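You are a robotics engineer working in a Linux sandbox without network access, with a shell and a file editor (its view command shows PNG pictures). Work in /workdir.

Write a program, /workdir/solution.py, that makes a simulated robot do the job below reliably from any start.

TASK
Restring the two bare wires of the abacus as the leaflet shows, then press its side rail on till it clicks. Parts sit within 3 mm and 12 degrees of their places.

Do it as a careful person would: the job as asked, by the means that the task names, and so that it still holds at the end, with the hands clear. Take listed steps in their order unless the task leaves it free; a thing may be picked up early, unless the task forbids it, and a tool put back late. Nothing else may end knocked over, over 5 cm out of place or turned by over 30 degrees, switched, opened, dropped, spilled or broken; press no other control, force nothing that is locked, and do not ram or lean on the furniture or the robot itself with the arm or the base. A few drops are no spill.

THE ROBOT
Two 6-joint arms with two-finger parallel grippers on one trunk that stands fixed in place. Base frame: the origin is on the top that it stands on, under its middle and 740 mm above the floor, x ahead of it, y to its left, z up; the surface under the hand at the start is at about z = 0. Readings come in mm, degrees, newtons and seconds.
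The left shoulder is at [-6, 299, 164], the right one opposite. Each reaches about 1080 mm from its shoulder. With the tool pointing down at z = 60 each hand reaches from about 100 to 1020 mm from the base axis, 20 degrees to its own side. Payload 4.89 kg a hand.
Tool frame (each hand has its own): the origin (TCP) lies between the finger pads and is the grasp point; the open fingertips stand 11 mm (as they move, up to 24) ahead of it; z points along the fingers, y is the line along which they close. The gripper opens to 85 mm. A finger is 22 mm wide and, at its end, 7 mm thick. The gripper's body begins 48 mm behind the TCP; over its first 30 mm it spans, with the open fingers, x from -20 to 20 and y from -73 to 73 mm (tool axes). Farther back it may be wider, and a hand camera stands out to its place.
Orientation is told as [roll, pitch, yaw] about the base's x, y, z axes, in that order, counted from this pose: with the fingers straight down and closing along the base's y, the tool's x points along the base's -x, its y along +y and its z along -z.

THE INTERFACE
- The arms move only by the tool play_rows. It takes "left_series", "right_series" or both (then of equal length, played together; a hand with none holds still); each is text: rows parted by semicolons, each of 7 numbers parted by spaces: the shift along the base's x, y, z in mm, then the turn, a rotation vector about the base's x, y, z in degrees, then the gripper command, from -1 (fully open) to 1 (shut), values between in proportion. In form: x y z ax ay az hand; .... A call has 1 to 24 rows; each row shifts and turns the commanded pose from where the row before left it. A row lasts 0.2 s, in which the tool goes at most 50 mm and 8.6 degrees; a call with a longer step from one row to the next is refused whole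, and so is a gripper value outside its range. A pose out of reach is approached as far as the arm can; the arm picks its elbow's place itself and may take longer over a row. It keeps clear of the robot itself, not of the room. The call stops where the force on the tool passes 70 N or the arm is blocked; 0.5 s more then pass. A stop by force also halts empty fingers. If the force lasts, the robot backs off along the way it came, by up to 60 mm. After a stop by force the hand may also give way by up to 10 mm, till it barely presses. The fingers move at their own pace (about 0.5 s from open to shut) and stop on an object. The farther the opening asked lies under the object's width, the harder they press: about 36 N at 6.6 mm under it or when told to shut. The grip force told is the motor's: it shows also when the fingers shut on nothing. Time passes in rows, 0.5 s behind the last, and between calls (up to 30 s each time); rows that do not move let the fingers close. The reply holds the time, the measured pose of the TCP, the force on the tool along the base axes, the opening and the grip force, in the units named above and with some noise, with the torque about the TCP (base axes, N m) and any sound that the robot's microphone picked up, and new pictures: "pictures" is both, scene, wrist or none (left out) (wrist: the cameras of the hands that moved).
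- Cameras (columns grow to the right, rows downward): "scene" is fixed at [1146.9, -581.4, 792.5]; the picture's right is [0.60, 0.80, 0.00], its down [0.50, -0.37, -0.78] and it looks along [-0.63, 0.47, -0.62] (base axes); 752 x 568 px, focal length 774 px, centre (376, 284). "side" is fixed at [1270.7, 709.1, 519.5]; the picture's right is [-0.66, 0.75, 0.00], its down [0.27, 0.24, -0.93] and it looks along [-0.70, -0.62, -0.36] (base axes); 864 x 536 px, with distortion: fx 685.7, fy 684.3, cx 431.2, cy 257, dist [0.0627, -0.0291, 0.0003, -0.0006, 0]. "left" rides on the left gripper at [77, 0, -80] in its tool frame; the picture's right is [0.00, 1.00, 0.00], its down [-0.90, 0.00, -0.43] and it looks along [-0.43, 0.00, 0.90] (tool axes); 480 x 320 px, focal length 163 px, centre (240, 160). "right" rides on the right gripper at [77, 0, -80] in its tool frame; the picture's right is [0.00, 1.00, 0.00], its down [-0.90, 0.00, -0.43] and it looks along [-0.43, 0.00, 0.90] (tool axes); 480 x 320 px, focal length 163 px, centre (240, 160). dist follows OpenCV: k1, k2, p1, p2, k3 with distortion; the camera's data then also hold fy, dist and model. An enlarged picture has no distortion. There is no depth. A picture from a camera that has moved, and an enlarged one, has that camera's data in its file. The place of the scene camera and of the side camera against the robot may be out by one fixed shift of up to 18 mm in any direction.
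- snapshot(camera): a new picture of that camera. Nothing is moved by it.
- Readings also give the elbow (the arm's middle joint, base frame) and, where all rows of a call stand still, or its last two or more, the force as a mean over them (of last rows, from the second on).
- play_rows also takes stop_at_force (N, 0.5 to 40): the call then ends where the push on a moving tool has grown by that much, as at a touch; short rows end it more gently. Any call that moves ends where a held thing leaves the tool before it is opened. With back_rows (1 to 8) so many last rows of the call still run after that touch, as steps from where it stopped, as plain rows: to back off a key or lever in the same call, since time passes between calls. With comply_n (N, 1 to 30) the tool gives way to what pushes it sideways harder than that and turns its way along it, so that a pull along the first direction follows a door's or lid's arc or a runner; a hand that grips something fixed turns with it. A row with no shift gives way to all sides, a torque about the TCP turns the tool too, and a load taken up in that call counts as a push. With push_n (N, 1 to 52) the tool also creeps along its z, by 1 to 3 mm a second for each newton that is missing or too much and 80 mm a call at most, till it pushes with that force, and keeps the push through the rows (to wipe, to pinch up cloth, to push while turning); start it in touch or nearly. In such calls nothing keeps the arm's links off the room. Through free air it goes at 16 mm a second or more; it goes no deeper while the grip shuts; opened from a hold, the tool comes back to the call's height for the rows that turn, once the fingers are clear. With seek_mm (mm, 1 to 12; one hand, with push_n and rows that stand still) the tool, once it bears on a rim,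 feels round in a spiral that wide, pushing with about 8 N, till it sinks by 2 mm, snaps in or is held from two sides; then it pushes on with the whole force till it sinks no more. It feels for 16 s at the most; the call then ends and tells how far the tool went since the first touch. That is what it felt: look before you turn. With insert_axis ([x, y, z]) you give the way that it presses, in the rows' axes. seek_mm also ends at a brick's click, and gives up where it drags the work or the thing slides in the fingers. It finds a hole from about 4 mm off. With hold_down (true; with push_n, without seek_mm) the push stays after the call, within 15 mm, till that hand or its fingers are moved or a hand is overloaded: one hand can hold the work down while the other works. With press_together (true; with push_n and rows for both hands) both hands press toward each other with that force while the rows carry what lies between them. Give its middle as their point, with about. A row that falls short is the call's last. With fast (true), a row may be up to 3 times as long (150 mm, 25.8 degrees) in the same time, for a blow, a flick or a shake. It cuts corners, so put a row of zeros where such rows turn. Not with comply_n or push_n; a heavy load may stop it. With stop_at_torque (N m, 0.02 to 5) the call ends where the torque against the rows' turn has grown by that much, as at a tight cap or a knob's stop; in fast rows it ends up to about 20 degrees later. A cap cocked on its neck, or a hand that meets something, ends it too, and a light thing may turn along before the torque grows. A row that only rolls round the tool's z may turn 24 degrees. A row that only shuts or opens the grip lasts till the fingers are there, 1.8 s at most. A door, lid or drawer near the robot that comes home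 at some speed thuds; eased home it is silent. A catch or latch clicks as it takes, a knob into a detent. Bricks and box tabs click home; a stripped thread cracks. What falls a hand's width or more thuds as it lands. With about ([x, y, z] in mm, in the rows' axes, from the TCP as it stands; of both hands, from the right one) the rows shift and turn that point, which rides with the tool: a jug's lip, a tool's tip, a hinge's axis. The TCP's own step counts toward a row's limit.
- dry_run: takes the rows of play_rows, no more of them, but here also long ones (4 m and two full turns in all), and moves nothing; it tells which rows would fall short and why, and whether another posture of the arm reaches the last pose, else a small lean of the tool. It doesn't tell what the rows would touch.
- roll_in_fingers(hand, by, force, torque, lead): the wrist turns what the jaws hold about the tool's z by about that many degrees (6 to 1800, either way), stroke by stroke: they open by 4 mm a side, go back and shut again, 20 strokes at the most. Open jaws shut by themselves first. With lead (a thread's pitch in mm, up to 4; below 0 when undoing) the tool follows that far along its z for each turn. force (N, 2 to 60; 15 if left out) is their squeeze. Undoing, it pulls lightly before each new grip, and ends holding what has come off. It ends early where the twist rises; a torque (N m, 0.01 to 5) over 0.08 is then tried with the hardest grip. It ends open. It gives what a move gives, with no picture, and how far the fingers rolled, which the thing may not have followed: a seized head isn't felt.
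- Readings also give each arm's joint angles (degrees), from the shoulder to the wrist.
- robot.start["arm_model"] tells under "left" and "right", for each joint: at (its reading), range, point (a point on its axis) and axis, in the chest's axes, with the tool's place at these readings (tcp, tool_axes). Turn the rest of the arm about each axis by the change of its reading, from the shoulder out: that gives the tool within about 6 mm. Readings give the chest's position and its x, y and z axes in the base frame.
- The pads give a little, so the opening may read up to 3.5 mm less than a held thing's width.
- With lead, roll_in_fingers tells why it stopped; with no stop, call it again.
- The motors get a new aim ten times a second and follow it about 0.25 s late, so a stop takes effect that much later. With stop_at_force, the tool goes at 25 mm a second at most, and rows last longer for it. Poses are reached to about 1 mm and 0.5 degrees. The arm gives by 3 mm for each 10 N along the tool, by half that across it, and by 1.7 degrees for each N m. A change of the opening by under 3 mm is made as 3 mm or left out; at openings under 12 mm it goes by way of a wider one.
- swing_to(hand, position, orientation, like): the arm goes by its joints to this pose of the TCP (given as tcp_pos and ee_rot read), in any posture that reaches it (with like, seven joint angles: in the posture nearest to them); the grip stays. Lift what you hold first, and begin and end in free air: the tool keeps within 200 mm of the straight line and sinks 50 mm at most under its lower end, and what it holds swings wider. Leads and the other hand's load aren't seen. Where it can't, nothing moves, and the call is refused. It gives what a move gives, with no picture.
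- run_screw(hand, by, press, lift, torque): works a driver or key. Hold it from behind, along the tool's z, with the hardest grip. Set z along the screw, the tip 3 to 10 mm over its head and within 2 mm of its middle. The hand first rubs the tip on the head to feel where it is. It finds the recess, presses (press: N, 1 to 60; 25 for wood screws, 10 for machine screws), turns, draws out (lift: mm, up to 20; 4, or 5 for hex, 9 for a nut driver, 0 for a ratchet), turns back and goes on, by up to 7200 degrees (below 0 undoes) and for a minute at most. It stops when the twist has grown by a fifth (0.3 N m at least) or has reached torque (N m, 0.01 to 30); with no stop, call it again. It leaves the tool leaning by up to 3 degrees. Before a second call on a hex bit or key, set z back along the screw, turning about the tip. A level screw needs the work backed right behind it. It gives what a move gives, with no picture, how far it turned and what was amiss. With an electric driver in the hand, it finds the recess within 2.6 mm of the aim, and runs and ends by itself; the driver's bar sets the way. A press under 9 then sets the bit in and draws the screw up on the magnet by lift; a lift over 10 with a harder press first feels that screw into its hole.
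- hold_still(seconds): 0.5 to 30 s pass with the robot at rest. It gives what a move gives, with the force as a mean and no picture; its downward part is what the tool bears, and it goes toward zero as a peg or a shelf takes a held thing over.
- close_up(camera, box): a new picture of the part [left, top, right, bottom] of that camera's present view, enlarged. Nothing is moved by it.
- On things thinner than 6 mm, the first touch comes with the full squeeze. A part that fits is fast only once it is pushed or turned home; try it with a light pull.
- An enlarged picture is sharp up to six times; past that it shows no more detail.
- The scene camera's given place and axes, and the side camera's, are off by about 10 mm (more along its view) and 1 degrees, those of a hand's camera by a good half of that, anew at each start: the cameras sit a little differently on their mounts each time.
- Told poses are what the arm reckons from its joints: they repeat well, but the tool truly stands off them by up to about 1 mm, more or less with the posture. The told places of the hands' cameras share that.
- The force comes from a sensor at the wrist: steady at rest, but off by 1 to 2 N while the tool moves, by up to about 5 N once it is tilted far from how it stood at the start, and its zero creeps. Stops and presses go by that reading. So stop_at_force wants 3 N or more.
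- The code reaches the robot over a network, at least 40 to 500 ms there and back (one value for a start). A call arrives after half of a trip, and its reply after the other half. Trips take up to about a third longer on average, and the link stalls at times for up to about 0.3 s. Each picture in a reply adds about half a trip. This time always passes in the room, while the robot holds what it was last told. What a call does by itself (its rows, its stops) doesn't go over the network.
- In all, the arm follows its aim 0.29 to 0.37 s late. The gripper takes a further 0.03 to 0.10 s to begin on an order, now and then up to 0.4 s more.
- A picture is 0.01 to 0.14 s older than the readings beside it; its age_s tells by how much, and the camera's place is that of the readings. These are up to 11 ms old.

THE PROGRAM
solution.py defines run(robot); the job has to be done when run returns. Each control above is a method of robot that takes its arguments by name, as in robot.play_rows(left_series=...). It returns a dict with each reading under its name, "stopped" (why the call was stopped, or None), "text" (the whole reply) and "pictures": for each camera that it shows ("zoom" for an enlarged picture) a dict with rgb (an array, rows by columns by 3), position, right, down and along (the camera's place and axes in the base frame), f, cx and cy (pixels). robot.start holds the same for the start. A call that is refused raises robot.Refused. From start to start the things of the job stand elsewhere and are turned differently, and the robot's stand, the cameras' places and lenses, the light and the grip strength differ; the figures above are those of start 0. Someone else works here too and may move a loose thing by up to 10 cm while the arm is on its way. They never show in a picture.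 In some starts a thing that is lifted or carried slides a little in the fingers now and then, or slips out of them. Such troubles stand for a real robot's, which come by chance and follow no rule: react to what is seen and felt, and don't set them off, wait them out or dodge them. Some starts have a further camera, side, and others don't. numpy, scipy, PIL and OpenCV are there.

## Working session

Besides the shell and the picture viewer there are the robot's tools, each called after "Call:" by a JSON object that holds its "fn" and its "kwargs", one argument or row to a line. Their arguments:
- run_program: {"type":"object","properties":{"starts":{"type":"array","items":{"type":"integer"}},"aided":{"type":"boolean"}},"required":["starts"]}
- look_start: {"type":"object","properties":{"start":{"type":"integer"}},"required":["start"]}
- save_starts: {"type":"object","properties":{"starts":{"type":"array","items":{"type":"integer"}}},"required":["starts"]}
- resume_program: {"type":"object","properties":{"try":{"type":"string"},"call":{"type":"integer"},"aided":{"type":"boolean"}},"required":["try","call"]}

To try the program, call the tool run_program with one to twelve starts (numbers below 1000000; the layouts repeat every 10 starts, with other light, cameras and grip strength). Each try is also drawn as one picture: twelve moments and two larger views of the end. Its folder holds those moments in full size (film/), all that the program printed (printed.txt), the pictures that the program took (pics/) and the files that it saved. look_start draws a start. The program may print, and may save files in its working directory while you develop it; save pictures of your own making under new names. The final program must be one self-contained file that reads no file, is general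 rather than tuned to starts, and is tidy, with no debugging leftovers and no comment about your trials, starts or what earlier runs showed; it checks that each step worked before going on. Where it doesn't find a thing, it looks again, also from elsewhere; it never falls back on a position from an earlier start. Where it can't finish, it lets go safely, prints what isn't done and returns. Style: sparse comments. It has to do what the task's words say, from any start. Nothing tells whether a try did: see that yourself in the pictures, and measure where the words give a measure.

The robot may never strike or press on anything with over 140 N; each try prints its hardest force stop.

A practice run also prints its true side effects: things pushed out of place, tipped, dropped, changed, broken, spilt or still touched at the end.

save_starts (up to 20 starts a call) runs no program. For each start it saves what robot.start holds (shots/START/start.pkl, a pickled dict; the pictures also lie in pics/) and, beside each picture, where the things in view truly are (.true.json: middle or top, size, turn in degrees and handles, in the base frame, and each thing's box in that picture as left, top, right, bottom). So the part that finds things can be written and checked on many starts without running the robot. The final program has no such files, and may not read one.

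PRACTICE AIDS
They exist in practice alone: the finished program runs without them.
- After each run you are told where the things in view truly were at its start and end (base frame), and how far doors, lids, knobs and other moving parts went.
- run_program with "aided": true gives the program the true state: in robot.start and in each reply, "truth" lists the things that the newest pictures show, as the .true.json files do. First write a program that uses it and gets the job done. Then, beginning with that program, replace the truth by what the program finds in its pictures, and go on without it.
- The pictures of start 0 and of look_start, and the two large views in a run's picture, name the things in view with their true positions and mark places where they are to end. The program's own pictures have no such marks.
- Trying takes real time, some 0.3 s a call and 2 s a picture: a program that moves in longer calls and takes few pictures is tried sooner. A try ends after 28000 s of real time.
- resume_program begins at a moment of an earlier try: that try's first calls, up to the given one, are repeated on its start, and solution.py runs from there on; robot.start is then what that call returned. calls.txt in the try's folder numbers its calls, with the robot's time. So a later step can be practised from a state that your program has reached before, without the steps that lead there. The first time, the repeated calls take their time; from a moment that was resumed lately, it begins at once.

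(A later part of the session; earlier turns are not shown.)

```bash
cd /workdir && cat src/50_plan.py src/60_job.py
```

```text
HOVER, RAIL_HOVER = 230.0, 290.0
PARKING = {"left": vec(380, 300, 500), "right": vec(420, -480, 450)}
BEAD_OPENING, RAIL_OPENING = 33.0, 31.0
TIP = finger_tip(23)
BEAD_LEVELS = BEAD_HALF + vec(0, MAT_TOP, STAND_TOP)


def at_height(pos, z):
    return vec(pos[0], pos[1], z)


class Bead:
    """A loose bead; its axis is UP itself where it lies flat."""

    def __init__(self, colour, centre, doubt):
        self.colour, self.centre, self.axis, self.doubt = colour, centre, UP, doubt

    def box(self):
        return Box(self.centre, np.eye(3), (0, 0, 0), 4, BEAD_RADIUS)


class Scene:
    """What stands on the table, as a survey shows it."""

    def __init__(self, views):
        table = find_table(views)
        self.frame, self.frame_score = find_frame(views, table)
        leaflet, _ = find_leaflet(views, table)
        screens = [frame_box(self.frame), leaflet_box(leaflet)]
        (green, _), (grey, _) = find_mats(views, table, screens)
        self.rail, self.rail_score = find_rail(views, table, screens)
        self.rail_box = standing_box(self.rail, 0, 0, 131, 12, 33, 5)
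        ends = MAP_Y[table.any(0)][[0, -1]] + [-200, 200]
        self.tall = screens + [standing_box(np.zeros(4), 450, y, 400, 200, 300, 50) for y in ends]
        self.table = standing_box(np.zeros(4), 0, 0, 2000, 2000, 0, 3.5)
        stand = standing_box(self.frame, 0, 0, 135, 51, STAND_TOP, 3.5)
        blocks = [standing_box(grey, *block, *BLOCK_HALF, 18, 5) for block in BLOCKS]
        mats = [standing_box(mat, 0, 0, *MAT_HALF, MAT_TOP, 3.5) for mat in (green, grey)]
        self.low = [stand] + blocks + mats
        self.room = CELL * ndimage.distance_transform_edt(table)
        free = (self.room > 8) & (MAP_POINTS[..., 0] > 220)
        for box in [stand, self.rail_box, standing_box(leaflet, -120, 0, 115, 212, 5, 0)] + blocks:
            free &= box.distance(MAP_POINTS) > 2
        off_mats = np.minimum(*(mat.distance(MAP_POINTS) for mat in mats))
        self.beads = [Bead(colour, centre, 80 * max(0, 0.7 - score))
                      for score, colour, centre in find_beads(views, free, off_mats, screens)]

    def obstacles(self, but=None):
        beads = [bead.box() for bead in self.beads if bead is not but and bead.doubt < 16]
        return self.tall + self.low + beads + [self.rail_box] * (but is not self.rail_box)


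def threading_axes(frame, axis):
    """The tool's axes that stand a held bead upright, with the fingers closing along the frame."""
    axes = tool_axes(facing(frame))
    return upright(axes @ axis) @ axes


class Planner:
    """Chooses among tool poses by how clear of the scene they keep the gripper and the arm."""

    def __init__(self, scene, hands):
        self.scene = scene
        self.parked = {hand: arm_balls(other, PARKING[other.name], tool_axes(0))
                       for hand, other in zip(hands, hands[::-1])}
        self.known = {}

    def arm_cost(self, hand, pos, axes):
        key = hand, *np.round(pos / 15), *np.round(axes.ravel(), 2)
            balls, other = arm_balls(hand, pos, axes), self.parked[hand]
            self.known[key] = math.inf
            if balls is not None:
                gap = min((box.distance(balls[:, :3]) - balls[:, 3]).min() for box in self.scene.tall[1:])
                apart = (norm(balls[:, None, :3] - other[:, :3]) - balls[:, 3:] - other[:, 3]).min()
                self.known[key] = 0.25 * max(0, 12 - gap) + max(0, 60 - apart) + norm(pos - hand.base) / 300

    def best(self, options, hands, gripper):
        """Of options (cost, thing, pos, axes, later poses), the cheapest as (hand, thing, pos, axes), or None.

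        hands maps each hand that may be used to its extra cost.
        """
        least, choice, obstacles = math.inf, None, {}
        for cost, thing, pos, axes, later in sorted(options, key=lambda option: option[0]):
            if cost + 1 >= least:
                break
            if thing not in obstacles:
                obstacles[thing] = [self.scene.table] + self.scene.obstacles(thing)
            points = gripper @ axes.T + pos
            cost += sum(box.cost(points) for box in obstacles[thing] if box.distance(pos) < 130)
            for hand, extra in hands.items():
                if cost + extra + 1 < least:
                    poses = [(pos, axes), (at_height(pos, HOVER), axes), *later]
                    total = cost + extra + max(self.arm_cost(hand, *pose) for pose in poses)
                    if total < least:
                        least, choice = total, (hand, thing, pos, axes)
        return choice

    def bead_grasp(self, beads, hands, present=None):
        """The best way to take one of the beads by its rim; the present tool axes are preferred."""
        options, wire = [], on_wires(self.scene.frame, [0.5], HOVER - 25)[0]
        for bead in beads:
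            for yaw, pitch in grid(np.arange(0, 360, 10) + heading(bead.axis), np.arange(-28, 29, 7)):
                axes = tool_axes(wrap(yaw), pitch)
                axis = bead.axis @ axes
                if abs(axis[1]) > 0.2 or abs(wrap(yaw)) > 172:
                    continue
                slant = math.degrees(math.acos(min(abs(axis[2]), 1)))
                cost = bead.doubt + abs(wrap(yaw)) / 100 + 0.12 * abs(pitch) + 10 * abs(axis[1]) + 0.3 * max(0, slant - 40)
                cost += 1.5 * (present is not None and not np.allclose(axes, present, atol=0.03))
                threading = threading_axes(self.scene.frame, axis)
                later = [(wire, threading), (at_height((wire + bead.centre) / 2, HOVER), threading)] * (bead.axis is UP)
                for ahead, depth in itertools.product((0, -3, 3, -6, 6), (4.7, 3.7, 2.7)):
                    pos = bead.centre - axes @ vec(ahead, 0, TIP - depth)
                    options.append((cost + ahead ** 2 / 12 + 2.5 * (4.7 - depth), bead, pos, axes, later))
        return self.best(options, hands, gripper_points(BEAD_OPENING, TIP))

    def rail_grasp(self, top, axes, hands, present=None):
        """The best way to take the rail by its sides, so that the camera sees one of its plates."""
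        options, seat = [], place(self.scene.frame, (0, 0, HOVER - 25))
        roll = math.degrees(math.asin(axes[2, 1]))
        for end, offset, depth, slack in itertools.product((-1, 1), (25, 40, 55, 70), (12, 10, 8, 6.5), (0, 0.15, 0.3)):
            tool = axes @ turn([-slack * roll, 0, 0]) * [end, -end, -1]
            pos = top + axes @ vec(end * offset, 0, -depth) - TIP * tool[:, 2]
            yaw = split_axes(tool)[0]
            cost = offset / 25 + 0.8 * (12 - depth) + abs(slack * roll) + abs(yaw) / 100
            cost += 1.5 * (present is not None and not np.allclose(tool, present, atol=0.3))
            if abs(yaw) < 172:
                options.append((cost, self.scene.rail_box, pos, tool, [(seat, tool_axes(math.copysign(90, yaw)))]))
        return self.best(options, hands, gripper_points(RAIL_OPENING, TIP))

    def free_spot(self, hand, centre, lean, half):
        """A pose that sets a held thing down on an empty part of the table.

        The thing has these half sizes and lies at centre in the tool, whose axes are lean at yaw zero.
        """
        room = np.min([box.distance(MAP_POINTS) for box in self.scene.obstacles()] + [self.scene.room - 40], 0)
        empty, options = np.float32((room > 12) & (MAP_POINTS[..., 0] > 380)), []
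        for yaw in range(-150, 151, 30):
            axes, fits = spin(yaw) @ lean, mean_over(empty, yaw, (0, 0, half[0] + 12, half[1] + 12)) > 0.999
            for spot in MAP_POINTS[::8, ::8][fits[::8, ::8]]:
                options.append((norm(spot - hand.pos) / 100 + abs(yaw) / 100, None, spot + half[2] * UP - axes @ centre, axes, []))
        return self.best(options, {hand: 0}, gripper_points(BEAD_OPENING + 10, TIP - 10))
PATTERN = {0: ["light"] * 4 + ["dark"] * 2 + ["light"] * 4, 1: ["light", "dark", "dark", "light"]}
SURVEY = ((530, 60, 0, 0), (430, 60, -25, 25), (430, 260, 20, 25), (530, 270, 0, 0))
GAUGE = ((0, 0, 290, 0, 0), (10, 10, 240, 70, 0), (10, -10, 240, -70, 0), (-10, 0, 240, 0, -20), (0, 0, 230, 0, 0))


class Setback(Exception):
    """A step did not work out; the job looks at the table anew and tries again."""


class Load:
    """A held thing: its half sizes, and its centre and axes in the tool's axes."""

    def __init__(self, half, centre, axes):
        self.half, self.centre, self.axes = half, centre, axes


class Job:
    def __init__(self, robot):
        self.robot = robot
        self.hands = [Hand(robot, name) for name in ("left", "right")]
        self.hand = self.hands[0]
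        self.scene = self.planner = self.load = None
        self.frames = {}
        self.calibrated = set()
        self.misses = []
        self.surveys = 0
        self.clicked = False

    # Moving

    def go(self, pos, axes=None, opening=None):
        arrived = self.hand.move(pos, axes, opening)
        self.check_load()
        if not arrived:
            raise Setback("the arm did not get there (%s)" % self.hand.stopped)

    def check_load(self):
        if self.load and self.hand.width < self.hand.opening + 1.5:
            self.load = None
            raise Setback("a part slipped out of the fingers")

    def hover_height(self):
        return RAIL_HOVER if self.load and self.load.half is RAIL_HALF else HOVER

    def rise(self):
        if self.hand.pos[2] < self.hover_height() - 5:
            self.hand.move(at_height(self.hand.pos, self.hover_height()))

    def approach(self, pos, axes, opening=None):
        """Comes down on the pose from above, unless the hand is over it already."""
        hand = self.hand
        if norm((pos - hand.pos)[:2]) > 12 or not hand.holds(axes):
            self.rise()
            self.go(at_height(pos, max(self.hover_height(), pos[2])), axes, opening)
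        if norm(pos - hand.pos) > 2:
            self.go(pos, axes, opening)

    def settle(self, point, target, axes=None):
        """Brings a point that rides with the tool to the target, as closely as the arm can."""
        hand = self.hand
        for _ in range(6):
            self.go(target - (hand.axes if axes is None else axes) @ point, axes)
            twist = 0 if axes is None else rotvec_of(hand.axes @ axes.T)[2]
            if norm((target - hand.pos - hand.axes @ point) * [0.7, 1, 0.2]) < 0.35 and abs(twist) < 0.15:
                break

    def park(self):
        self.rise()
        self.go(PARKING[self.hand.name], tool_axes(0))

    def use(self, hand):
        if hand is not self.hand:
            self.park()
            self.hand = hand

    def hand_costs(self):
        return {hand: 0.0 if hand is self.hand else 0.6 for hand in self.hands}

    def grip(self, pos, width):
        """Lowers the open fingers to pos and shuts them on a thing of this width."""
        hand = self.hand
        if not hand.move(pos, step=3, stop_at_force=4):
            if hand.pos[2] > pos[2] + 3:
                raise Setback("a finger met something")
            hand.move(hand.pos + 1.2 * UP)
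        hand.move(opening=width - 9)
        print("  grip", (hand.pos - pos).round(1), hand.width, hand.force)  # DEBUG
        if not width - 3.5 < hand.width < width + 4:
            hand.move(opening=width + 9)
            raise Setback("the grip missed")

    def set_down(self):
        """Lays what the hand holds flat on an empty part of the table; gives its place."""
        hand, load = self.hand, self.load
        self.robot.tag = "lay"
        up = load.axes[:, 2] * -np.sign(load.axes[2, 2])
        lean = tool_axes(0, np.clip(math.degrees(math.atan2(-up[0], -up[2])), -35, 35))
        choice = self.planner.free_spot(hand, load.centre, lean, load.half)
        if choice:
            self.approach(choice[2] + 18 * UP, choice[3])
        hand.move(at_height(hand.pos, load.half[2] - (hand.axes @ load.centre)[2] - 1), step=1.5, stop_at_force=3)
        print("  lay", (hand.axes @ up).round(2), (hand.pos + hand.axes @ load.centre).round(1))  # DEBUG
        hand.move(hand.pos + UP)
        self.let_go(BEAD_OPENING + 6)
        place = hand.pos + hand.axes @ load.centre
        self.rise()
        return place

    def let_go(self, opening):
        self.hand.move(opening=opening)
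        self.load = None

    # Looking

    def survey(self):
        self.robot.tag = "survey"
        views, shift = [], vec(-15, -20, 10) * (self.surveys % 3)
        self.surveys += 1
        for hand in sorted(self.hands, key=lambda hand: hand is not self.hand):
            self.use(hand)
            self.rise()
            side, own = np.sign(hand.base[1]), []
            for x, y, yaw, pitch in SURVEY:
                self.go((vec(x, y, 330) + shift) * [1, side, 1], tool_axes(side * yaw, pitch), 85)
                own += hand.look_around()
            if hand not in self.calibrated:
                hand.mount, matches = calibrate(own)
                if matches > 100:
                    self.calibrated.add(hand)
            views += own
        scene = Scene(views)
        print("survey", scene.frame, round(scene.frame_score, 2), scene.rail, round(scene.rail_score, 2), [(b.colour[0], *b.centre[:2].astype(int).tolist(), round(float(b.doubt))) for b in scene.beads if b.doubt < 20])  # DEBUG
        if scene.frame_score < 0.3:
            raise Setback("the abacus is not to be seen")
        for bead in scene.beads:
            bead.doubt += sum(15 for spot in self.misses if norm((spot - bead.centre)[:2]) < 15)
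        self.scene, self.planner = scene, Planner(scene, self.hands)
        self.frames = {hand: frame for hand, frame in self.frames.items() if norm(frame - scene.frame) < 8}

    def gauge_frame(self):
        """The frame's pose as the present hand reckons it; measuring it also refines that hand's camera mount."""
        hand, frame, views = self.hand, self.scene.frame, []
        if hand in self.frames:
            return self.frames[hand]
        self.robot.tag = "gauge"
        self.rise()
        middle, yaw = on_wires(frame, [0.5], 0)[0], facing(frame)
        for *offset, turned, pitch in GAUGE:
            self.go(middle + spin(yaw) @ offset, tool_axes(yaw + turned, pitch))
            views.append(hand.look_at(at_height(middle, 160), 160))

        def outlines(p):
            for view in views:
                view.correct(p[:6])
            return [stack_outline(view, p[6:]) for view in views]

        p, shares = fit_outline(outlines, [*hand.mount, *frame], [0.3] * 3 + [1.5] * 3 + [5, 5, 2, 3], (14, 8, 4, 2, 2))
        print("gauge", hand.name, (p[:6] - hand.mount).round(2), p[6:].round(2), shares.round(2))  # DEBUG
        if shares.mean() < 0.5:
            raise Setback("the abacus is not where it was")
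        hand.mount, self.frames[hand] = p[:6], p[6:]
        self.robot.log.append(("note", {"hand": hand.name, "mount": p[:6], "frame": p[6:]}, {"pictures": {}}, "note"))  # DEBUG
        return self.frames[hand]

    def sight_frame(self, point, span, wires):
        """Updates the frame's pose from a picture of the stacks and of these wires' tips."""
        frame, view = self.frames[self.hand], self.hand.look_at(point, span)
        frame, shares = fit_outline(lambda p: [stack_outline(view, p), wire_outline(view, p, wires)],
                                    frame, (2, 2, 0.05, 0.2), (8, 4, 2, 2))
        print("  wires", (frame - self.frames[self.hand]).round(2), shares.round(2))  # DEBUG
        if shares[0] < 0.35:
            del self.frames[self.hand]
            raise Setback("the abacus is not where it was")
        self.frames[self.hand] = frame
        return frame

    # Beads

    def sight_bead(self, bead, views):
        """Takes a further picture of the bead and updates its pose; tells whether it is there."""
        views.append(self.hand.look_at(bead.centre, 80))
        centre, axis, share = locate_bead(views, bead.colour, bead.centre)
        print("  sight", bead.colour, centre.round(1), "tilt %.0f share %.2f" % (angle_between(axis * np.sign(axis[2]), UP), share))  # DEBUG
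        level = BEAD_LEVELS[np.abs(BEAD_LEVELS - centre[2]).argmin()]
        if abs(axis[2]) > 0.9 and (len(views) == 1 or abs(level - centre[2]) < 3.5):
            centre = views[-1].on_level(views[-1].project(centre), level)
            centre, axis = fit_bead(views[-1:], bead.colour, centre, UP, (2, 2, 0.1, 1, 1), ALL_ROUND)[0], UP
        bead.centre, bead.axis = centre, axis
        return share > 0.4

    def reach_bead(self, bead, pos, axes):
        """Looks at the bead from high and from low above it; gives the pose to grip it in, or None."""
        views = []
        for above in (HOVER - pos[2], 45):
            self.approach(pos + above * UP, axes, BEAD_OPENING)
            choice = self.sight_bead(bead, views) and self.planner.bead_grasp([bead], {self.hand: 0}, axes)
            if not choice:
                return None
            pos, axes = choice[2:]
        return pos, axes

    def pick_bead(self, colour):
        """Takes the handiest bead of this colour; tells whether it lay flat."""
        while True:
            choice = self.planner.bead_grasp([b for b in self.scene.beads if b.colour == colour], self.hand_costs())
            if choice is None:
                raise Setback("no %s bead is within reach" % colour)
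            hand, bead = choice[:2]
            self.use(hand)
            self.gauge_frame()
            self.robot.tag = "pick"
            self.scene.beads.remove(bead)
            self.misses.append(bead.centre)
            pose = self.reach_bead(*choice[1:])
            if pose:
                break
            if bead.doubt < 5:
                raise Setback("a bead is not where it was")
        pos, axes = pose
        print("  plan", hand.name, round(split_axes(axes)[0]), split_axes(axes)[1].round(), ((bead.centre - pos) @ axes).round(1))  # DEBUG
        self.approach(pos + 45 * UP, axes)
        self.grip(pos, 2 * BEAD_RADIUS)
        self.misses.pop()
        self.load = Load(vec(BEAD_RADIUS, BEAD_RADIUS, BEAD_HALF), (bead.centre - hand.pos) @ hand.axes * [1, 0, 1],
                         hand.axes.T @ upright(bead.axis).T)
        self.rise()
        return bead.axis is UP

    def sight_held_bead(self, colour):
        hand, load = self.hand, self.load
        guess = hand.pos + hand.axes @ load.centre
        view = hand.look_at(guess, 60)
        shifts = grid(np.arange(-9, 9.1, 0.6), [-0.6, 0, 0.6], [0]) @ hand.axes.T
        found = search_bead([view], colour, guess + shifts, [hand.axes @ load.axes[:, 2]], HELD_ARC)
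        found, tilted, share = fit_bead([view], colour, *found, (2, 2, 0.5, 2, 2), HELD_ARC)
        print("  held", ((found - guess) @ hand.axes).round(2), (tilted @ hand.axes - load.axes[:, 2]).round(2), round(share, 2), hand.width)  # DEBUG
        if share < 0.4:
            raise Setback("the bead does not show in the fingers")
        load.centre = (found - hand.pos) @ hand.axes

    def thread(self, colour, wire):
        """Lowers the held bead over the wire's tip and lets it slide down."""
        hand, load, frame = self.hand, self.load, self.frames[self.hand]
        self.robot.tag = "thread"
        axes = threading_axes(frame, load.axes[:, 2])
        side = np.sign((hand.pos - frame[:3]) @ spin(frame[3])[:, 1])
        self.go(place(frame, (WIRE_PITCH * wire, 70 * side, HOVER)), axes)
        for nudge in (0, 0, 1.5, -1.5):
            self.go(on_wires(frame, [wire], WIRE_TOP + 24)[0] - axes @ load.centre)
            frame = self.sight_frame(on_wires(frame, [wire], WIRE_TOP - 8)[0], 130, range(wire - 1, wire + 2))
            self.sight_held_bead(colour)
            self.settle(load.centre, place(frame, (WIRE_PITCH * wire, nudge, WIRE_TOP + 10)))
            start = hand.pos  # DEBUG
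            print("  settled", (hand.pos + hand.axes @ load.centre - place(frame, (WIRE_PITCH * wire, nudge, WIRE_TOP + 10))).round(2))  # DEBUG
            through = hand.move(hand.pos - 20 * UP, step=1.25, stop_at_force=6)
            print("  insert", through, (hand.pos - start).round(2), hand.force, hand.width)  # DEBUG
            self.check_load()
            if through:
                return self.let_go(BEAD_OPENING - 1)
            self.go(hand.pos + 12 * UP)
        raise Setback("a bead did not go over its wire")

    def string_bead(self, wire, level):
        colour = PATTERN[wire][level]
        for _ in range(3):
            if self.pick_bead(colour):
                return self.thread(colour, wire)
            self.scene.beads.append(Bead(colour, at_height(self.set_down(), BEAD_HALF), 0))
        raise Setback("a bead does not lie flat")

    def bead_is_strung(self, wire, level):
        frame = self.gauge_frame()
        self.robot.tag = "count"
        self.rise()
        centre, yaw = on_wires(frame, [wire], FIRST_BEAD + BEAD_PITCH * level)[0], facing(frame)
        self.go(at_height(centre, HOVER - 10) - spin(yaw) @ vec(80, 0, 0), tool_axes(yaw, -15), 50)
        view = self.hand.look_at(centre, 140)
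        share = fit_bead([view], PATTERN[wire][level], centre, UP, (0.5, 0.7, 1, 1, 1), UPPER_ARC)[2]
        print("  count", round(share, 2))  # DEBUG
        return share > 0.45

    # Rail

    def pick_rail(self):
        if self.scene.rail_score < 0.45:
            raise Setback("the rail is not to be seen")
        top, axes = at_height(self.scene.rail, 28), spin(self.scene.rail[3])
        choice = self.planner.rail_grasp(top, axes, self.hand_costs())
        if choice is None:
            raise Setback("the rail is out of reach")
        hand, _, _, tool = choice
        self.use(hand)
        self.gauge_frame()
        self.robot.tag = "rail"
        views = {-1: [], 1: []}
        inward = axes[:, 1] * np.sign(axes[:, 1] @ (hand.base - top))
        for aside in (90, -10):
            self.approach(at_height(top + aside * inward - 35 * tool[:, 0], HOVER + 20), tool, 85)
            for end in views:
                views[end].append(hand.look_at(top + end * PLATE_AT * axes[:, 0], 120))
        top, axes, shares = locate_rail(views, top, axes)
        print("  rail", top.round(1), Rotation.from_matrix(axes).as_euler("xyz", degrees=True).round(1), shares.round(2))  # DEBUG
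        choice = shares.mean() > 0.5 and self.planner.rail_grasp(top, axes, {hand: 0}, tool)
        if not choice:
            raise Setback("the rail is not where it was")
        pos, tool = choice[2:]
        end = np.sign(tool[:, 0] @ axes[:, 0])
        axes = axes * [end, end, 1]
        print("  plan", hand.name, round(split_axes(tool)[0]), split_axes(tool)[1].round(), ((top - pos) @ tool).round(1))  # DEBUG
        self.approach(pos + 35 * UP, tool, RAIL_OPENING)
        view = hand.look_at(top + PLATE_AT * axes[:, 0], 80)
        share = fit_rail(lambda *pose: [plate_outline(view, *pose, 1)], top, axes, (2, 2, 1, 1, 0.3, 0.3))[2][0]
        print("  close", share)  # DEBUG
        if share < 0.4:
            raise Setback("the rail is not where it was")
        self.grip(pos, 2 * RAIL_HALF[1])
        self.load = Load(RAIL_HALF, (top - RAIL_HALF[2] * axes[:, 2] - hand.pos) @ hand.axes * [1, 0, 1], hand.axes.T @ axes)
        self.rise()

    def sight_held_rail(self):
        hand, load = self.hand, self.load
        axes = hand.axes @ load.axes
        top = hand.pos + hand.axes @ load.centre + RAIL_HALF[2] * axes[:, 2]
        view = hand.look_at(top + 92 * axes[:, 0], 115)
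        top, axes, shares = locate_held_rail(view, top, axes, hand.pos + 18 * hand.axes[:, 2])
        print("  held", ((top - RAIL_HALF[2] * axes[:, 2] - hand.pos) @ hand.axes - load.centre).round(2), rotvec_of(load.axes.T @ hand.axes.T @ axes).round(2), shares.round(2), hand.width)  # DEBUG
        if shares[0] < 0.45:
            raise Setback("the rail does not show in the fingers")
        load.centre, load.axes = (top - RAIL_HALF[2] * axes[:, 2] - hand.pos) @ hand.axes, hand.axes.T @ axes

    def lay_rail_on(self):
        """Carries the rail over the frame and lowers it over the pegs."""
        self.pick_rail()
        hand, load, frame = self.hand, self.load, self.frames[self.hand]
        self.robot.tag = "seat"
        way = math.copysign(1, wrap(facing(frame) - split_axes(hand.axes)[0]))
        seat = RAIL_SEAT - RAIL_HALF[2]

        def level():
            return spin(facing(frame) + 90 * way) @ load.axes.T

        side = np.sign((hand.pos - frame[:3]) @ spin(frame[3])[:, 1])
        self.approach(place(frame, (0, 45 * side, seat + 30)) - level() @ load.centre, level())
        frame = self.sight_frame(place(frame, (0, 0, 160)) + 45 * level()[:, 0], 170, range(-3, 4))
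        for nudge in (0, 0, 1.5, -1.5):
            self.go(place(frame, (0, 0, seat + 22)) - level() @ load.centre, level())
            self.sight_held_rail()
            self.settle(load.centre, place(frame, (nudge, 0, seat + 13)), level())
            print("  settled", (hand.pos + hand.axes @ load.centre - place(frame, (nudge, 0, seat + 13))).round(2), rotvec_of(hand.axes @ level().T).round(2))  # DEBUG
            hand.move(hand.pos - 14 * UP, step=1, stop_at_force=7)
            self.listen()
            self.check_load()
            gap = (hand.pos + hand.axes @ load.centre - frame[:3])[2] - seat
            print("  lowered", round(gap, 1), hand.force, hand.heard)  # DEBUG
            if gap < 4 or self.clicked:
                return self.let_go(RAIL_OPENING + 9)
            self.go(hand.pos + 12 * UP)
        raise Setback("the rail did not go over its pegs")

    def rail_is_on(self):
        frame = self.gauge_frame()
        self.robot.tag = "railcheck"
        top, axes = place(frame, (0, 0, RAIL_SEAT)), spin(frame[3])
        self.rise()
        self.go(at_height(top, 270) - spin(facing(frame)) @ vec(20, 0, 0), tool_axes(facing(frame)))
        views = {end: self.hand.look_at(top + end * PLATE_AT * axes[:, 0], 110) for end in (-1, 1)}
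        found, _, shares = fit_rail(lambda *pose: [plate_outline(views[end], *pose, end) for end in views],
                                    top, axes, (2, 2, 2, 1, 0.5, 0.3))
        print("  rail on", (found - top).round(2), shares.round(2))  # DEBUG
        return shares.min() > 0.5 and norm(found - top) < 3.5

    def listen(self):
        self.clicked |= any(sound in self.hand.heard for sound in ("snap", "click"))

    def press_rail(self):
        """Presses on the rail with the shut fingers, harder and harder till it clicks."""
        hand, frame = self.hand, self.gauge_frame()
        self.robot.tag = "press"
        for along in (0, -100, 100):
            if self.clicked:
                break
            spot = place(frame, (along, 0, RAIL_SEAT + finger_tip(0)))
            self.approach(spot + 12 * UP, tool_axes(facing(frame)), 0)
            hand.move(spot - 4 * UP, step=1, stop_at_force=4)
            print("  touch", (hand.pos - spot).round(1), hand.force, hand.heard)  # DEBUG
            if not hand.stopped:
                raise Setback("the rail is not under the fingers")
            self.listen()
            for force in (12, 22, 32, 42, 52):
                if not self.clicked:
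                    hand.play([np.zeros(6)] * 7, push_n=force)
                    print("  push", force, (hand.pos - spot).round(1), hand.force, hand.heard)  # DEBUG
                    self.listen()
            self.rise()

    def rail_is_home(self):
        return self.clicked and self.rail_is_on()

    # The whole job

    def persist(self, step, check, *arguments):
        """Does the step till the check confirms it, looking the table over anew after each setback."""
        fresh = self.scene is not None
        for attempt in range(6):
            try:
                if self.load:
                    self.set_down()
                if not fresh:
                    self.survey()
                if attempt and check(*arguments):
                    return True
                step(*arguments)
                if check(*arguments):
                    return True
                print("Trying again: the step does not show as done")
            except (Setback, self.robot.Refused) as setback:
                print("Trying again:", setback)
            fresh = False
        return False

    def steps(self):
        for wire, colours in PATTERN.items():
            for level, colour in enumerate(colours):
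                name = "%s bead %d of bare wire %d" % (colour, level + 1, wire + 1)
                yield name, self.string_bead, self.bead_is_strung, wire, level
        yield "laying the rail on", self.lay_rail_on, self.rail_is_on
        yield "pressing the rail home", self.press_rail, self.rail_is_home


def run(robot):
    job = Job(robot)
    left = list(job.steps())
    try:
        job.use(job.hands[1])
        if RESUME: left = left[RESUME:]  # DEBUG
        while left and (print("STEP", left[0][0]) or job.persist(*left[0][1:])):  # DEBUG
            left.pop(0)
        if job.load:
            job.set_down()
        job.park()
    except (Setback, robot.Refused) as setback:
        print("Stopped:", setback)
    print("Not done: " + "; ".join(step[0] for step in left) if left else "The abacus is strung and its rail is on.")


RESUME = 0  # DEBUG
```

```bash
cd /workdir && cat src/30_beads.py src/35_frame.py src/36_solids.py src/37_rail.py src/40_map.py
```

```text
BEAD_RADIUS, BEAD_HALF, BEAD_CORE = 12.25, 6.05, 5.0
ALL_ROUND, HELD_ARC = np.arange(0, 360, 5), np.r_[-48:49:3, 132:229:3]


def light_bead_cue(inner, outer):
    step = inner - outer
    return (step[..., 0] - step[..., 2]) / 12


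def dark_bead_cue(inner, outer):
    return (brightness(outer) - brightness(inner) + 3 * (redness(inner) - redness(outer))) / 0.25


BEAD_CUES = {"light": light_bead_cue, "dark": dark_bead_cue}


def ring_around(view, centres, angles):
    """Directions square to the line of sight to each centre; angle 0 is upward in the room."""
    sight = unit(np.reshape(centres, (-1, 1, 3)) - view.pos)
    side = unit(np.cross(sight, UP + 0.01 * view.axes[:, 1]))
    angles = np.radians(angles)[:, None]
    return np.cos(angles) * np.cross(side, sight) + np.sin(angles) * side, sight


def bead_outline(view, centres, axis, angles):
    """Points on the silhouettes of beads, and their outward normals."""
    ring, sight = ring_around(view, centres, angles)
    centres = np.reshape(centres, (-1, 1, 3))
    normals, bulge = ring, BEAD_RADIUS - BEAD_CORE
    for _ in range(2):
        rise = (normals @ axis)[..., None]
        flat = normals - rise * axis
        extent = np.hypot(bulge * norm(flat)[..., None], BEAD_HALF * rise)
        rim = BEAD_CORE * unit(flat) + (bulge ** 2 * flat + BEAD_HALF ** 2 * rise * axis) / extent
        sine = (np.sum(rim * normals, -1) / norm(centres - view.pos))[..., None]
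        normals = ring * np.sqrt(1 - sine ** 2) - sine * sight
    return (centres + rim).reshape(-1, 3), normals.reshape(-1, 3)


def search_bead(views, colour, centres, axes, angles):
    """The centre and axis, out of those given, whose silhouette shows best in the views."""
    best = (-np.inf,)
    middle = centres.mean(0)
    for axis in axes:
        score = 0.05 * axis[2] ** 4
        for view in views:
            points, normals = bead_outline(view, middle, axis, angles)
            score = score + outline_strength(view, points + (centres - middle)[:, None], normals,
                                             BEAD_CUES[colour], 2.5) / len(views)
        if score.max() > best[0]:
            best = score.max(), centres[score.argmax()], axis
    return best[1:]


def fit_bead(views, colour, centre, axis, spread, angles):
    """Refines a bead's centre and axis; also gives the least share of its outline that a view confirms."""
    hinges = np.linalg.svd(axis[None])[2][1:]

    def outlines(p):
        return [(view, *bead_outline(view, p[:3], turn(p[3:] @ hinges) @ axis, angles), BEAD_CUES[colour])
                for view in views]

    p, shares = fit_outline(outlines, [*centre, 0, 0], spread, (6, 4, 2, 2))
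    return p[:3], turn(p[3:] @ hinges) @ axis, shares.min()


def locate_bead(views, colour, guess):
    """A loose bead's centre and axis, from a first view with the bead near guess and any further views."""
    axes = [UP] + [spin(yaw) @ turn([0, tilt, 0]) @ UP for tilt in (30, 50, 70, 90) for yaw in range(0, 360, 24)]
    angles, steps = np.arange(0, 360, 10), np.arange(-15, 16, 1.5)
    centre, axis = search_bead(views[:1], colour, guess + grid(steps, steps, [0]), axes, angles)
    if len(views) > 1:
        sight = (views[0].pos - centre) / (views[0].pos - centre)[2]
        centres = grid([-1, 0, 1], [-1, 0, 1], np.arange(4, 40, 1.5) - centre[2]) @ np.array([(1, 0, 0), (0, 1, 0), sight])
        centre, axis = search_bead(views, colour, centre + centres, axes, angles)
    return fit_bead(views, colour, centre, axis, (3, 3, 3, 12, 12), ALL_ROUND)
WIRE_PITCH, WIRE_RADIUS, WIRE_TOP = 31.0, 1.45, 179.7
FULL_WIRES = (-3, -2, -1, 2, 3)
FIRST_BEAD, BEAD_PITCH, TOP_BEAD = 36.7, 11.9, 145.3
UPPER_ARC = np.r_[-92:-19:6, 20:93:6]


def place(pose, points):
    """Base coordinates of points given in the axes of a thing that stands at pose (x, y, z, yaw)."""
    return np.asarray(points, float) @ spin(pose[3]).T + pose[:3]


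def on_wires(frame, wires, z):
    return place(frame, [(WIRE_PITCH * wire, 0, z) for wire in wires])


def facing(frame):
    """The tool's yaw with which the fingers close along the frame and the camera is on the robot's side."""
    return wrap(frame[3] - 90, 180)


def wire_cue(inner, outer):
    return (outer[..., 2] - inner[..., 2]) / 12


def stack_outline(view, frame):
    return (view, *bead_outline(view, on_wires(frame, FULL_WIRES, TOP_BEAD), UP, UPPER_ARC), light_bead_cue)


def wire_outline(view, frame, wires):
    """The sides and the tips of the wires' upper ends."""
    tips = on_wires(frame, wires, WIRE_TOP - WIRE_RADIUS)
    normals, _ = ring_around(view, tips, np.r_[[-90] * 8, [90] * 8, -40:41:16])
    drop = np.r_[2:18:2, 2:18:2, [0] * 6][:, None]
    points = tips[:, None] - drop * UP + WIRE_RADIUS * normals
    return view, points.reshape(-1, 3), normals.reshape(-1, 3), wire_cue
STAND_TOP, MAT_TOP = 16.0, 10.0
MAT_HALF = (140.0, 100.0)
BLOCKS, BLOCK_HALF = ((-71, 65), (71, 65)), (5.0, 25.0)
RAIL_HALF = vec(128, 11, 7.5)


class Box:
    """An obstacle, swollen by radius, from which the gripper should keep the margin."""

    def __init__(self, centre, axes, half, margin, radius=0.0):
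        self.centre, self.axes, self.half = np.asarray(centre, float), axes, np.asarray(half, float)
        self.margin, self.radius = margin, radius

    def corners(self):
        return self.centre + grid([-1, 1], [-1, 1], [-1, 1]) * self.half @ self.axes.T

    def distance(self, points, stretch=1.0):
        """From the surface, below zero inside; heights count stretch times."""
        beyond = (np.abs((points - self.centre) @ self.axes) - self.half) * [1, 1, stretch]
        return norm(np.maximum(beyond, 0)) + np.minimum(beyond.max(-1), 0) - self.radius

    def cost(self, points):
        # Heights are known better than places, so they need only a third of the margin.
        return 25 * max(0, 1 - self.distance(points, 1 if self.radius else 3).min() / self.margin) ** 2


def standing_box(pose, x, y, half_x, half_y, top, margin):
    """A box that reaches from under the table top up to top."""
    return Box(place(pose, (x, y, top / 2 - 10)), spin(pose[3]), (half_x, half_y, top / 2 + 10), margin)


def frame_box(frame):
    return standing_box(frame, 0, 0, 129, 13, 184, 10)


def leaflet_box(pose):
    """The card, which leans back by 30 degrees."""
    axes = spin(pose[3]) @ turn([0, -30, 0])
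    return Box(pose[:3] + axes @ vec(-3, 0, 148), axes, (4, 212, 150), 25)


def finger_tip(opening):
    """How far the fingertips stand ahead of the TCP."""
    return 57 * math.sqrt(1 - (opening / 114 - 0.098) ** 2) - 32.66


def gripper_points(opening, tip):
    """Points that fill the gripper and its camera, in the tool's axes."""
    side = opening / 2
    parts = [((-11, side, tip - 20), (11, side + 7.5, tip), 4.5),
             ((-11, side, tip - 38), (11, side + 13, tip - 20), 9),
             ((-19.5, side, tip - 60), (19.5, side + 31, tip - 38), 13),
             ((-20, 0, -92), (20, 68, tip - 60), 15),
             ((-40, 0, -165), (40, 35, -78), 22),
             ((38, 0, -112), (97, 18, -68), 18),
             ((-60, 0, -135), (-38, 16, -95), 22)]
    points = np.concatenate([grid(*[np.linspace(a, b, 1 + math.ceil((b - a) / step)) for a, b in zip(low, high)])
                             for low, high, step in parts])
    return np.concatenate([points, points * [1, -1, 1]])


def arm_balls(hand, pos, axes):
    """Centres and radii of balls that cover the arm's links in this pose, or None where it is out of reach."""
    posture = hand.posture(pos, axes)
    if posture is None:
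        return None
    (base, shoulder, _, elbow, wrist_a, wrist_b, _), joint_axes = posture
    aside = joint_axes[1] * ((shoulder - elbow) @ joint_axes[1])
    wrist_c = pos - 242 * axes[:, 2]
    links = [(base, shoulder + 0.15 * aside, 64), (shoulder, elbow + aside, 54), (elbow + aside, elbow, 62),
             (elbow, wrist_a, 45), (wrist_a, wrist_b, 48), (wrist_b, wrist_c, 48), (wrist_c, pos - 130 * axes[:, 2], 44)]
    return np.concatenate([np.linspace([*a, radius], [*b, radius], 2 + int(norm(b - a) / 25)) for a, b, radius in links])
PLATE_HALF, PLATE_AT = vec(11, 10.2), 117.0
RAIL_SEAT = 189.5


def wood_cue(inner, outer):
    return (warmth(inner) - warmth(outer)) / 0.15


def brass_cue(inner, outer):
    step = np.log((inner + 6) / (outer + 6))
    return (1.7 * step[..., 1] - 0.7 * step[..., 2]) / 0.2


def square_to_sight(view, points, edges, outward):
    """The normals of edges as the view sees them, on their outward side."""
    normals = unit(np.cross(points - view.pos, edges))
    return normals * np.sign(np.sum(normals * outward, -1, keepdims=True))


def plate_outline(view, top, axes, end):
    """The edges of the brass plate at one end (-1 or 1) of the rail; top is the middle of the rail's upper face."""
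    outward = np.repeat([(1, 0), (-1, 0), (0, 1), (0, -1)], 9, 0)
    edges, face = outward[:, ::-1], axes[:, :2].T
    along = np.tile(np.linspace(-0.8, 0.8, 9), 4)[:, None]
    points = top + ((outward + along * edges) * PLATE_HALF + [end * PLATE_AT, 0]) @ face
    return view, points, square_to_sight(view, points, edges @ face, outward @ face), brass_cue


def side_outline(view, top, axes):
    """The long edges of the rail's upper face, on the half toward end 1."""
    spots = grid(np.arange(30, 104, 2), [-1, 1], [0])
    points = top + (spots * [1, RAIL_HALF[1] - 1, 0] - UP) @ axes.T
    normals = square_to_sight(view, points, axes[:, 0], spots[:, 1:2] * axes[:, 1])
    return view, points + normals, normals, wood_cue


def fit_rail(outlines, top, axes, spread):
    """Refines the rail's pose; also gives the share of each of outlines(top, axes) that shows."""
    def pose(p):
        return top + axes @ p[:3], axes @ turn(p[3:])

    p, shares = fit_outline(lambda p: outlines(*pose(p)), np.zeros(6), spread, (10, 6, 4, 2, 2))
    return (*pose(p), shares)


def search_plate(views, top, axes, end, shifts):
    """The shift, out of those given, with which the plate shows best in the views, and how well."""
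    score = 0
    for view in views:
        _, points, normals, cue = plate_outline(view, top, axes, end)
        score = score + outline_strength(view, points + shifts[:, None], normals, cue, 3.5)
    return shifts[score.argmax()], score.max()


def locate_rail(views, top, axes):
    """The lying rail's pose from views[end], which show each end from two places."""
    steps = np.arange(-15, 16, 1.5)
    shifts = grid(steps, steps, np.arange(12, 60, 2) - top[2])
    first, last = (top + end * PLATE_AT * axes[:, 0] + search_plate(views[end], top, axes, end, shifts)[0] for end in (-1, 1))
    length = unit(last - first)
    across = unit(np.cross(UP, length))
    level = np.column_stack([length, across, np.cross(length, across)])
    fits = [fit_rail(lambda *pose: [plate_outline(view, *pose, end) for end in views for view in views[end]],
                     (first + last) / 2, level @ turn([roll, 0, 0]), (3, 3, 3, 15, 3, 3)) for roll in (0, -25, 25)]
    return max(fits, key=lambda fit: fit[2].mean())


def locate_held_rail(view, top, axes, pivot):
    """The held rail's pose, from a view of its end 1; it may have slid, or turned about the pivot."""
    shifts = grid(np.arange(-18, 18.1, 0.7), [-0.7, 0, 0.7], [-3, 0, 3]) @ axes.T
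    guesses = []
    for pitch in range(-12, 13, 3):
        turned = turn(pitch * axes[:, 1])
        moved = pivot + turned @ (top - pivot)
        shift, score = search_plate([view], moved, turned @ axes, 1, shifts)
        guesses.append((score - abs(pitch) / 100, moved + shift, turned @ axes))
    _, top, axes = max(guesses, key=lambda guess: guess[0])
    return fit_rail(lambda *pose: [plate_outline(view, *pose, 1), side_outline(view, *pose)], top, axes, (3, 2, 4, 1.5, 4, 1))
CELL = 2.0
MAP_X, MAP_Y = np.arange(120, 800, CELL), np.arange(-800, 800, CELL)
MAP_POINTS = grid(MAP_X, MAP_Y, [0]).reshape(len(MAP_X), len(MAP_Y), 3)


def ramp(values, low, high):
    return np.clip((values - low) / (high - low), 0, 1).astype(np.float32)


def tones_of(view):
    """Warmth, redness and brightness, counted from those of the blue table top."""
    tones = np.dstack([warmth(view.rgb), redness(view.rgb), brightness(view.rgb)])
    seen = view.colours(grid(np.arange(250, 700, 10), np.arange(-600, 600, 10), [0]), tones)
    seen = seen[np.isfinite(seen[:, 0])]
    return tones - np.median(seen[seen[:, 0] < np.percentile(seen[:, 0], 8) + 0.15], 0)


def level_map(views, z, screens=()):
    """The tones of the level z as seen from above, leaving out what each view sees behind the screens."""
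    total = np.zeros(MAP_POINTS.shape[:2] + (4,), np.float32)
    for view in views:
        tones = np.dstack([tones_of(view), np.ones_like(view.rgb[..., 0])])
        for screen in screens:
            hull = cv2.convexHull(np.clip(view.project(screen.corners()), -9999, 9999).astype(np.int32))
            cv2.fillConvexPoly(tones, hull, (0, 0, 0, 0))
        near = np.abs(MAP_Y - view.pos[1]) < 500
        points = MAP_POINTS[:, near] + z * UP
        total[:, near] += np.nan_to_num(view.colours(points, tones)) * unit(view.pos - points)[..., 2:] ** 16
    return np.moveaxis(total[..., :3] / (total[..., 3:] + 1e-9), -1, 0)


def mean_over(image, yaw, *patches):
    """For each place of a thing with this yaw, the map's mean over patches (x, y, half x, half y) in its axes."""
    patches = np.array(patches, float)
    reach = math.ceil(np.max(norm(np.abs(patches[:, :2]) + patches[:, 2:])) / CELL)
    steps = CELL * np.arange(-reach, reach + 1)
    local = grid(steps, steps) @ spin(yaw)[:2, :2]
    kernel = sum(ramp(np.min(patch[2:] - np.abs(local - patch[:2]), 1), -1, 1) for patch in patches)
    return cv2.filter2D(image, -1, kernel.reshape(len(steps), -1) / kernel.sum(), borderType=cv2.BORDER_CONSTANT)


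def best_pose(score, yaws):
    """The pose at which the map score(yaw) is highest, and that score."""
    def peak(yaw):
        scores = score(yaw)
        return scores.max(), yaw, *MAP_POINTS.reshape(-1, 3)[scores.argmax(), :2]

    coarse = max(map(peak, yaws))[1]
    value, yaw, x, y = max(map(peak, coarse + (yaws[1] - yaws[0]) * np.linspace(-0.6, 0.6, 7)))
    return vec(x, y, 0, yaw), value


def find_table(views):
    """A mask of the map's cells that lie on the table."""
    warm, red, _ = level_map(views, 0)
    blue = cv2.morphologyEx(((warm < 0.2) & (red < 0.13)).astype(np.uint8), cv2.MORPH_OPEN, np.ones((7, 7)))
    labels, _ = ndimage.label(blue & (np.abs(warm) + np.abs(red) > 0))
    sizes = np.bincount(labels.ravel())[1:]
    cells = np.argwhere(np.isin(labels, 1 + np.flatnonzero(sizes > 0.2 * sizes.max())))[:, ::-1]
    return cv2.fillConvexPoly(np.zeros_like(blue), cv2.convexHull(cells.astype(np.int32)), 1) > 0


def find_frame(views, table):
    """Looks for the five full stacks over the dark stand."""
    warm, _, bright = level_map(views, TOP_BEAD + 2)
    yellow = ramp(warm, 0.3, 0.6) * ramp(bright, -0.6, -0.2)
    dark = ramp(-level_map(views, STAND_TOP)[2], 0.2, 0.8) * table

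    def score(yaw):
        full = mean_over(yellow, yaw, *[(WIRE_PITCH * wire, 0, 9, 9) for wire in FULL_WIRES])
        bare = mean_over(yellow, yaw, (WIRE_PITCH / 2, 0, 22, 9))
        return (full - bare / 2) * mean_over(dark, yaw, (0, 36, 125, 10), (0, -36, 125, 10))

    return best_pose(score, np.arange(-180, 180, 6))


def find_leaflet(views, table):
    """Looks for the blank margin along the leaflet's lower edge; the pose's x axis points out of its face."""
    warm, _, bright = level_map(views, 5)
    paper = ramp(warm, 0.08, 0.28) * ramp(bright, -1.0, -0.5) * table

    def score(yaw):
        beside = mean_over(paper, yaw, (-6, 222, 6, 8), (-6, -222, 6, 8))
        inside = mean_over(paper, yaw, (-6, 0, 6, 210), (-30, 0, 10, 210))
        return inside - mean_over(paper, yaw, (8, 0, 8, 210)) - beside / 8

    return best_pose(score, np.arange(-60, 61, 3))


def find_mats(views, table, screens):
    """The poses of the green mat and of the grey one, which carries two blocks."""
    warm, red, bright = level_map(views, MAT_TOP, screens) * table
    green = ramp(warm - 2 * red, 0.05, 0.3) * ramp(red, 0.2, 0.1)
    grey = ramp(red, 0.03, 0.15)
    yellow = ramp(warm, 0.3, 0.6) * ramp(bright, -0.4, -0.1)
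    long, short = MAT_HALF
    inner = [(side * (long - 8), 0, 8, short) for side in (-1, 1)] + [(0, side * (short - 8), long, 8) for side in (-1, 1)]
    outer = [(side * (long + 8), 0, 8, short) for side in (-1, 1)] + [(0, side * (short + 8), long, 8) for side in (-1, 1)]

    def felt(image, yaw):
        return mean_over(image, yaw, *inner) - mean_over(image, yaw, *outer)

    def with_blocks(yaw):
        return felt(grey, yaw) + mean_over(yellow, yaw, *[(*block, *BLOCK_HALF) for block in BLOCKS]) / 8

    return [best_pose(lambda yaw: felt(green, yaw), np.arange(-90, 90, 5)), best_pose(with_blocks, np.arange(-180, 180, 5))]


def find_rail(views, table, screens):
    warm = level_map(views, 20, screens)[0]
    brown = np.where(ndimage.binary_erosion(table, iterations=7), ramp(warm, 0.4, 0.85), np.float32(0.2))
    length = RAIL_HALF[0]

    def score(yaw):
        beside = np.maximum(*(mean_over(brown, yaw, (0, side, length, 4)) for side in (-20, 20)))
        beyond = mean_over(brown, yaw, (length + 8, 0, 6, 9), (-length - 8, 0, 6, 9))
        return mean_over(brown, yaw, (0, 0, length, 10)) - beside - beyond / 10

    return best_pose(score, np.arange(-90, 90, 3))


def bead_map(tones, colour, free):
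    """How much each cell looks like the middle of a bead of this colour."""
    warm, red, bright = tones
    image = ramp(warm + 0.7 * bright, 0, 0.8) if colour == "light" else 2.5 * ramp(red - bright, 0, 2.5)
    image = np.where(free, image, np.float32(0.3))
    around = np.sort([mean_over(image, yaw, (17, 0, 2, 6)) for yaw in range(0, 360, 45)], 0)
    patch = (7, 0, 4, 4) if colour == "light" else (9.5, 0, 2, 4)
    inside = np.sort([mean_over(image, yaw, patch) for yaw in range(0, 360, 45)], 0)
    return (inside[:6].mean(0) - around[2:7].mean(0)) * free


def find_beads(views, free, off_mats, screens):
    """Likely loose beads in the free cells, as (score, colour, centre), the likeliest first."""
    levels = (BEAD_HALF, MAT_TOP + BEAD_HALF)
    tones = [level_map(views, z, screens) for z in levels]
    found = []
    for colour in BEAD_CUES:
        scores = np.array([bead_map(level, colour, free) for level in tones]) * [off_mats > -5, off_mats < 8]
        best = scores.max(0)
        for i, j in np.argwhere((best == ndimage.maximum_filter(best, 13)) & (best > 0.25)):
            found.append((best[i, j], colour, MAP_POINTS[i, j] + UP * levels[scores[:, i, j].argmax()]))
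    found.sort(key=lambda bead: -bead[0])
    return [bead for k, bead in enumerate(found) if all(norm(bead[2] - other[2]) > 16 for other in found[:k])]
```

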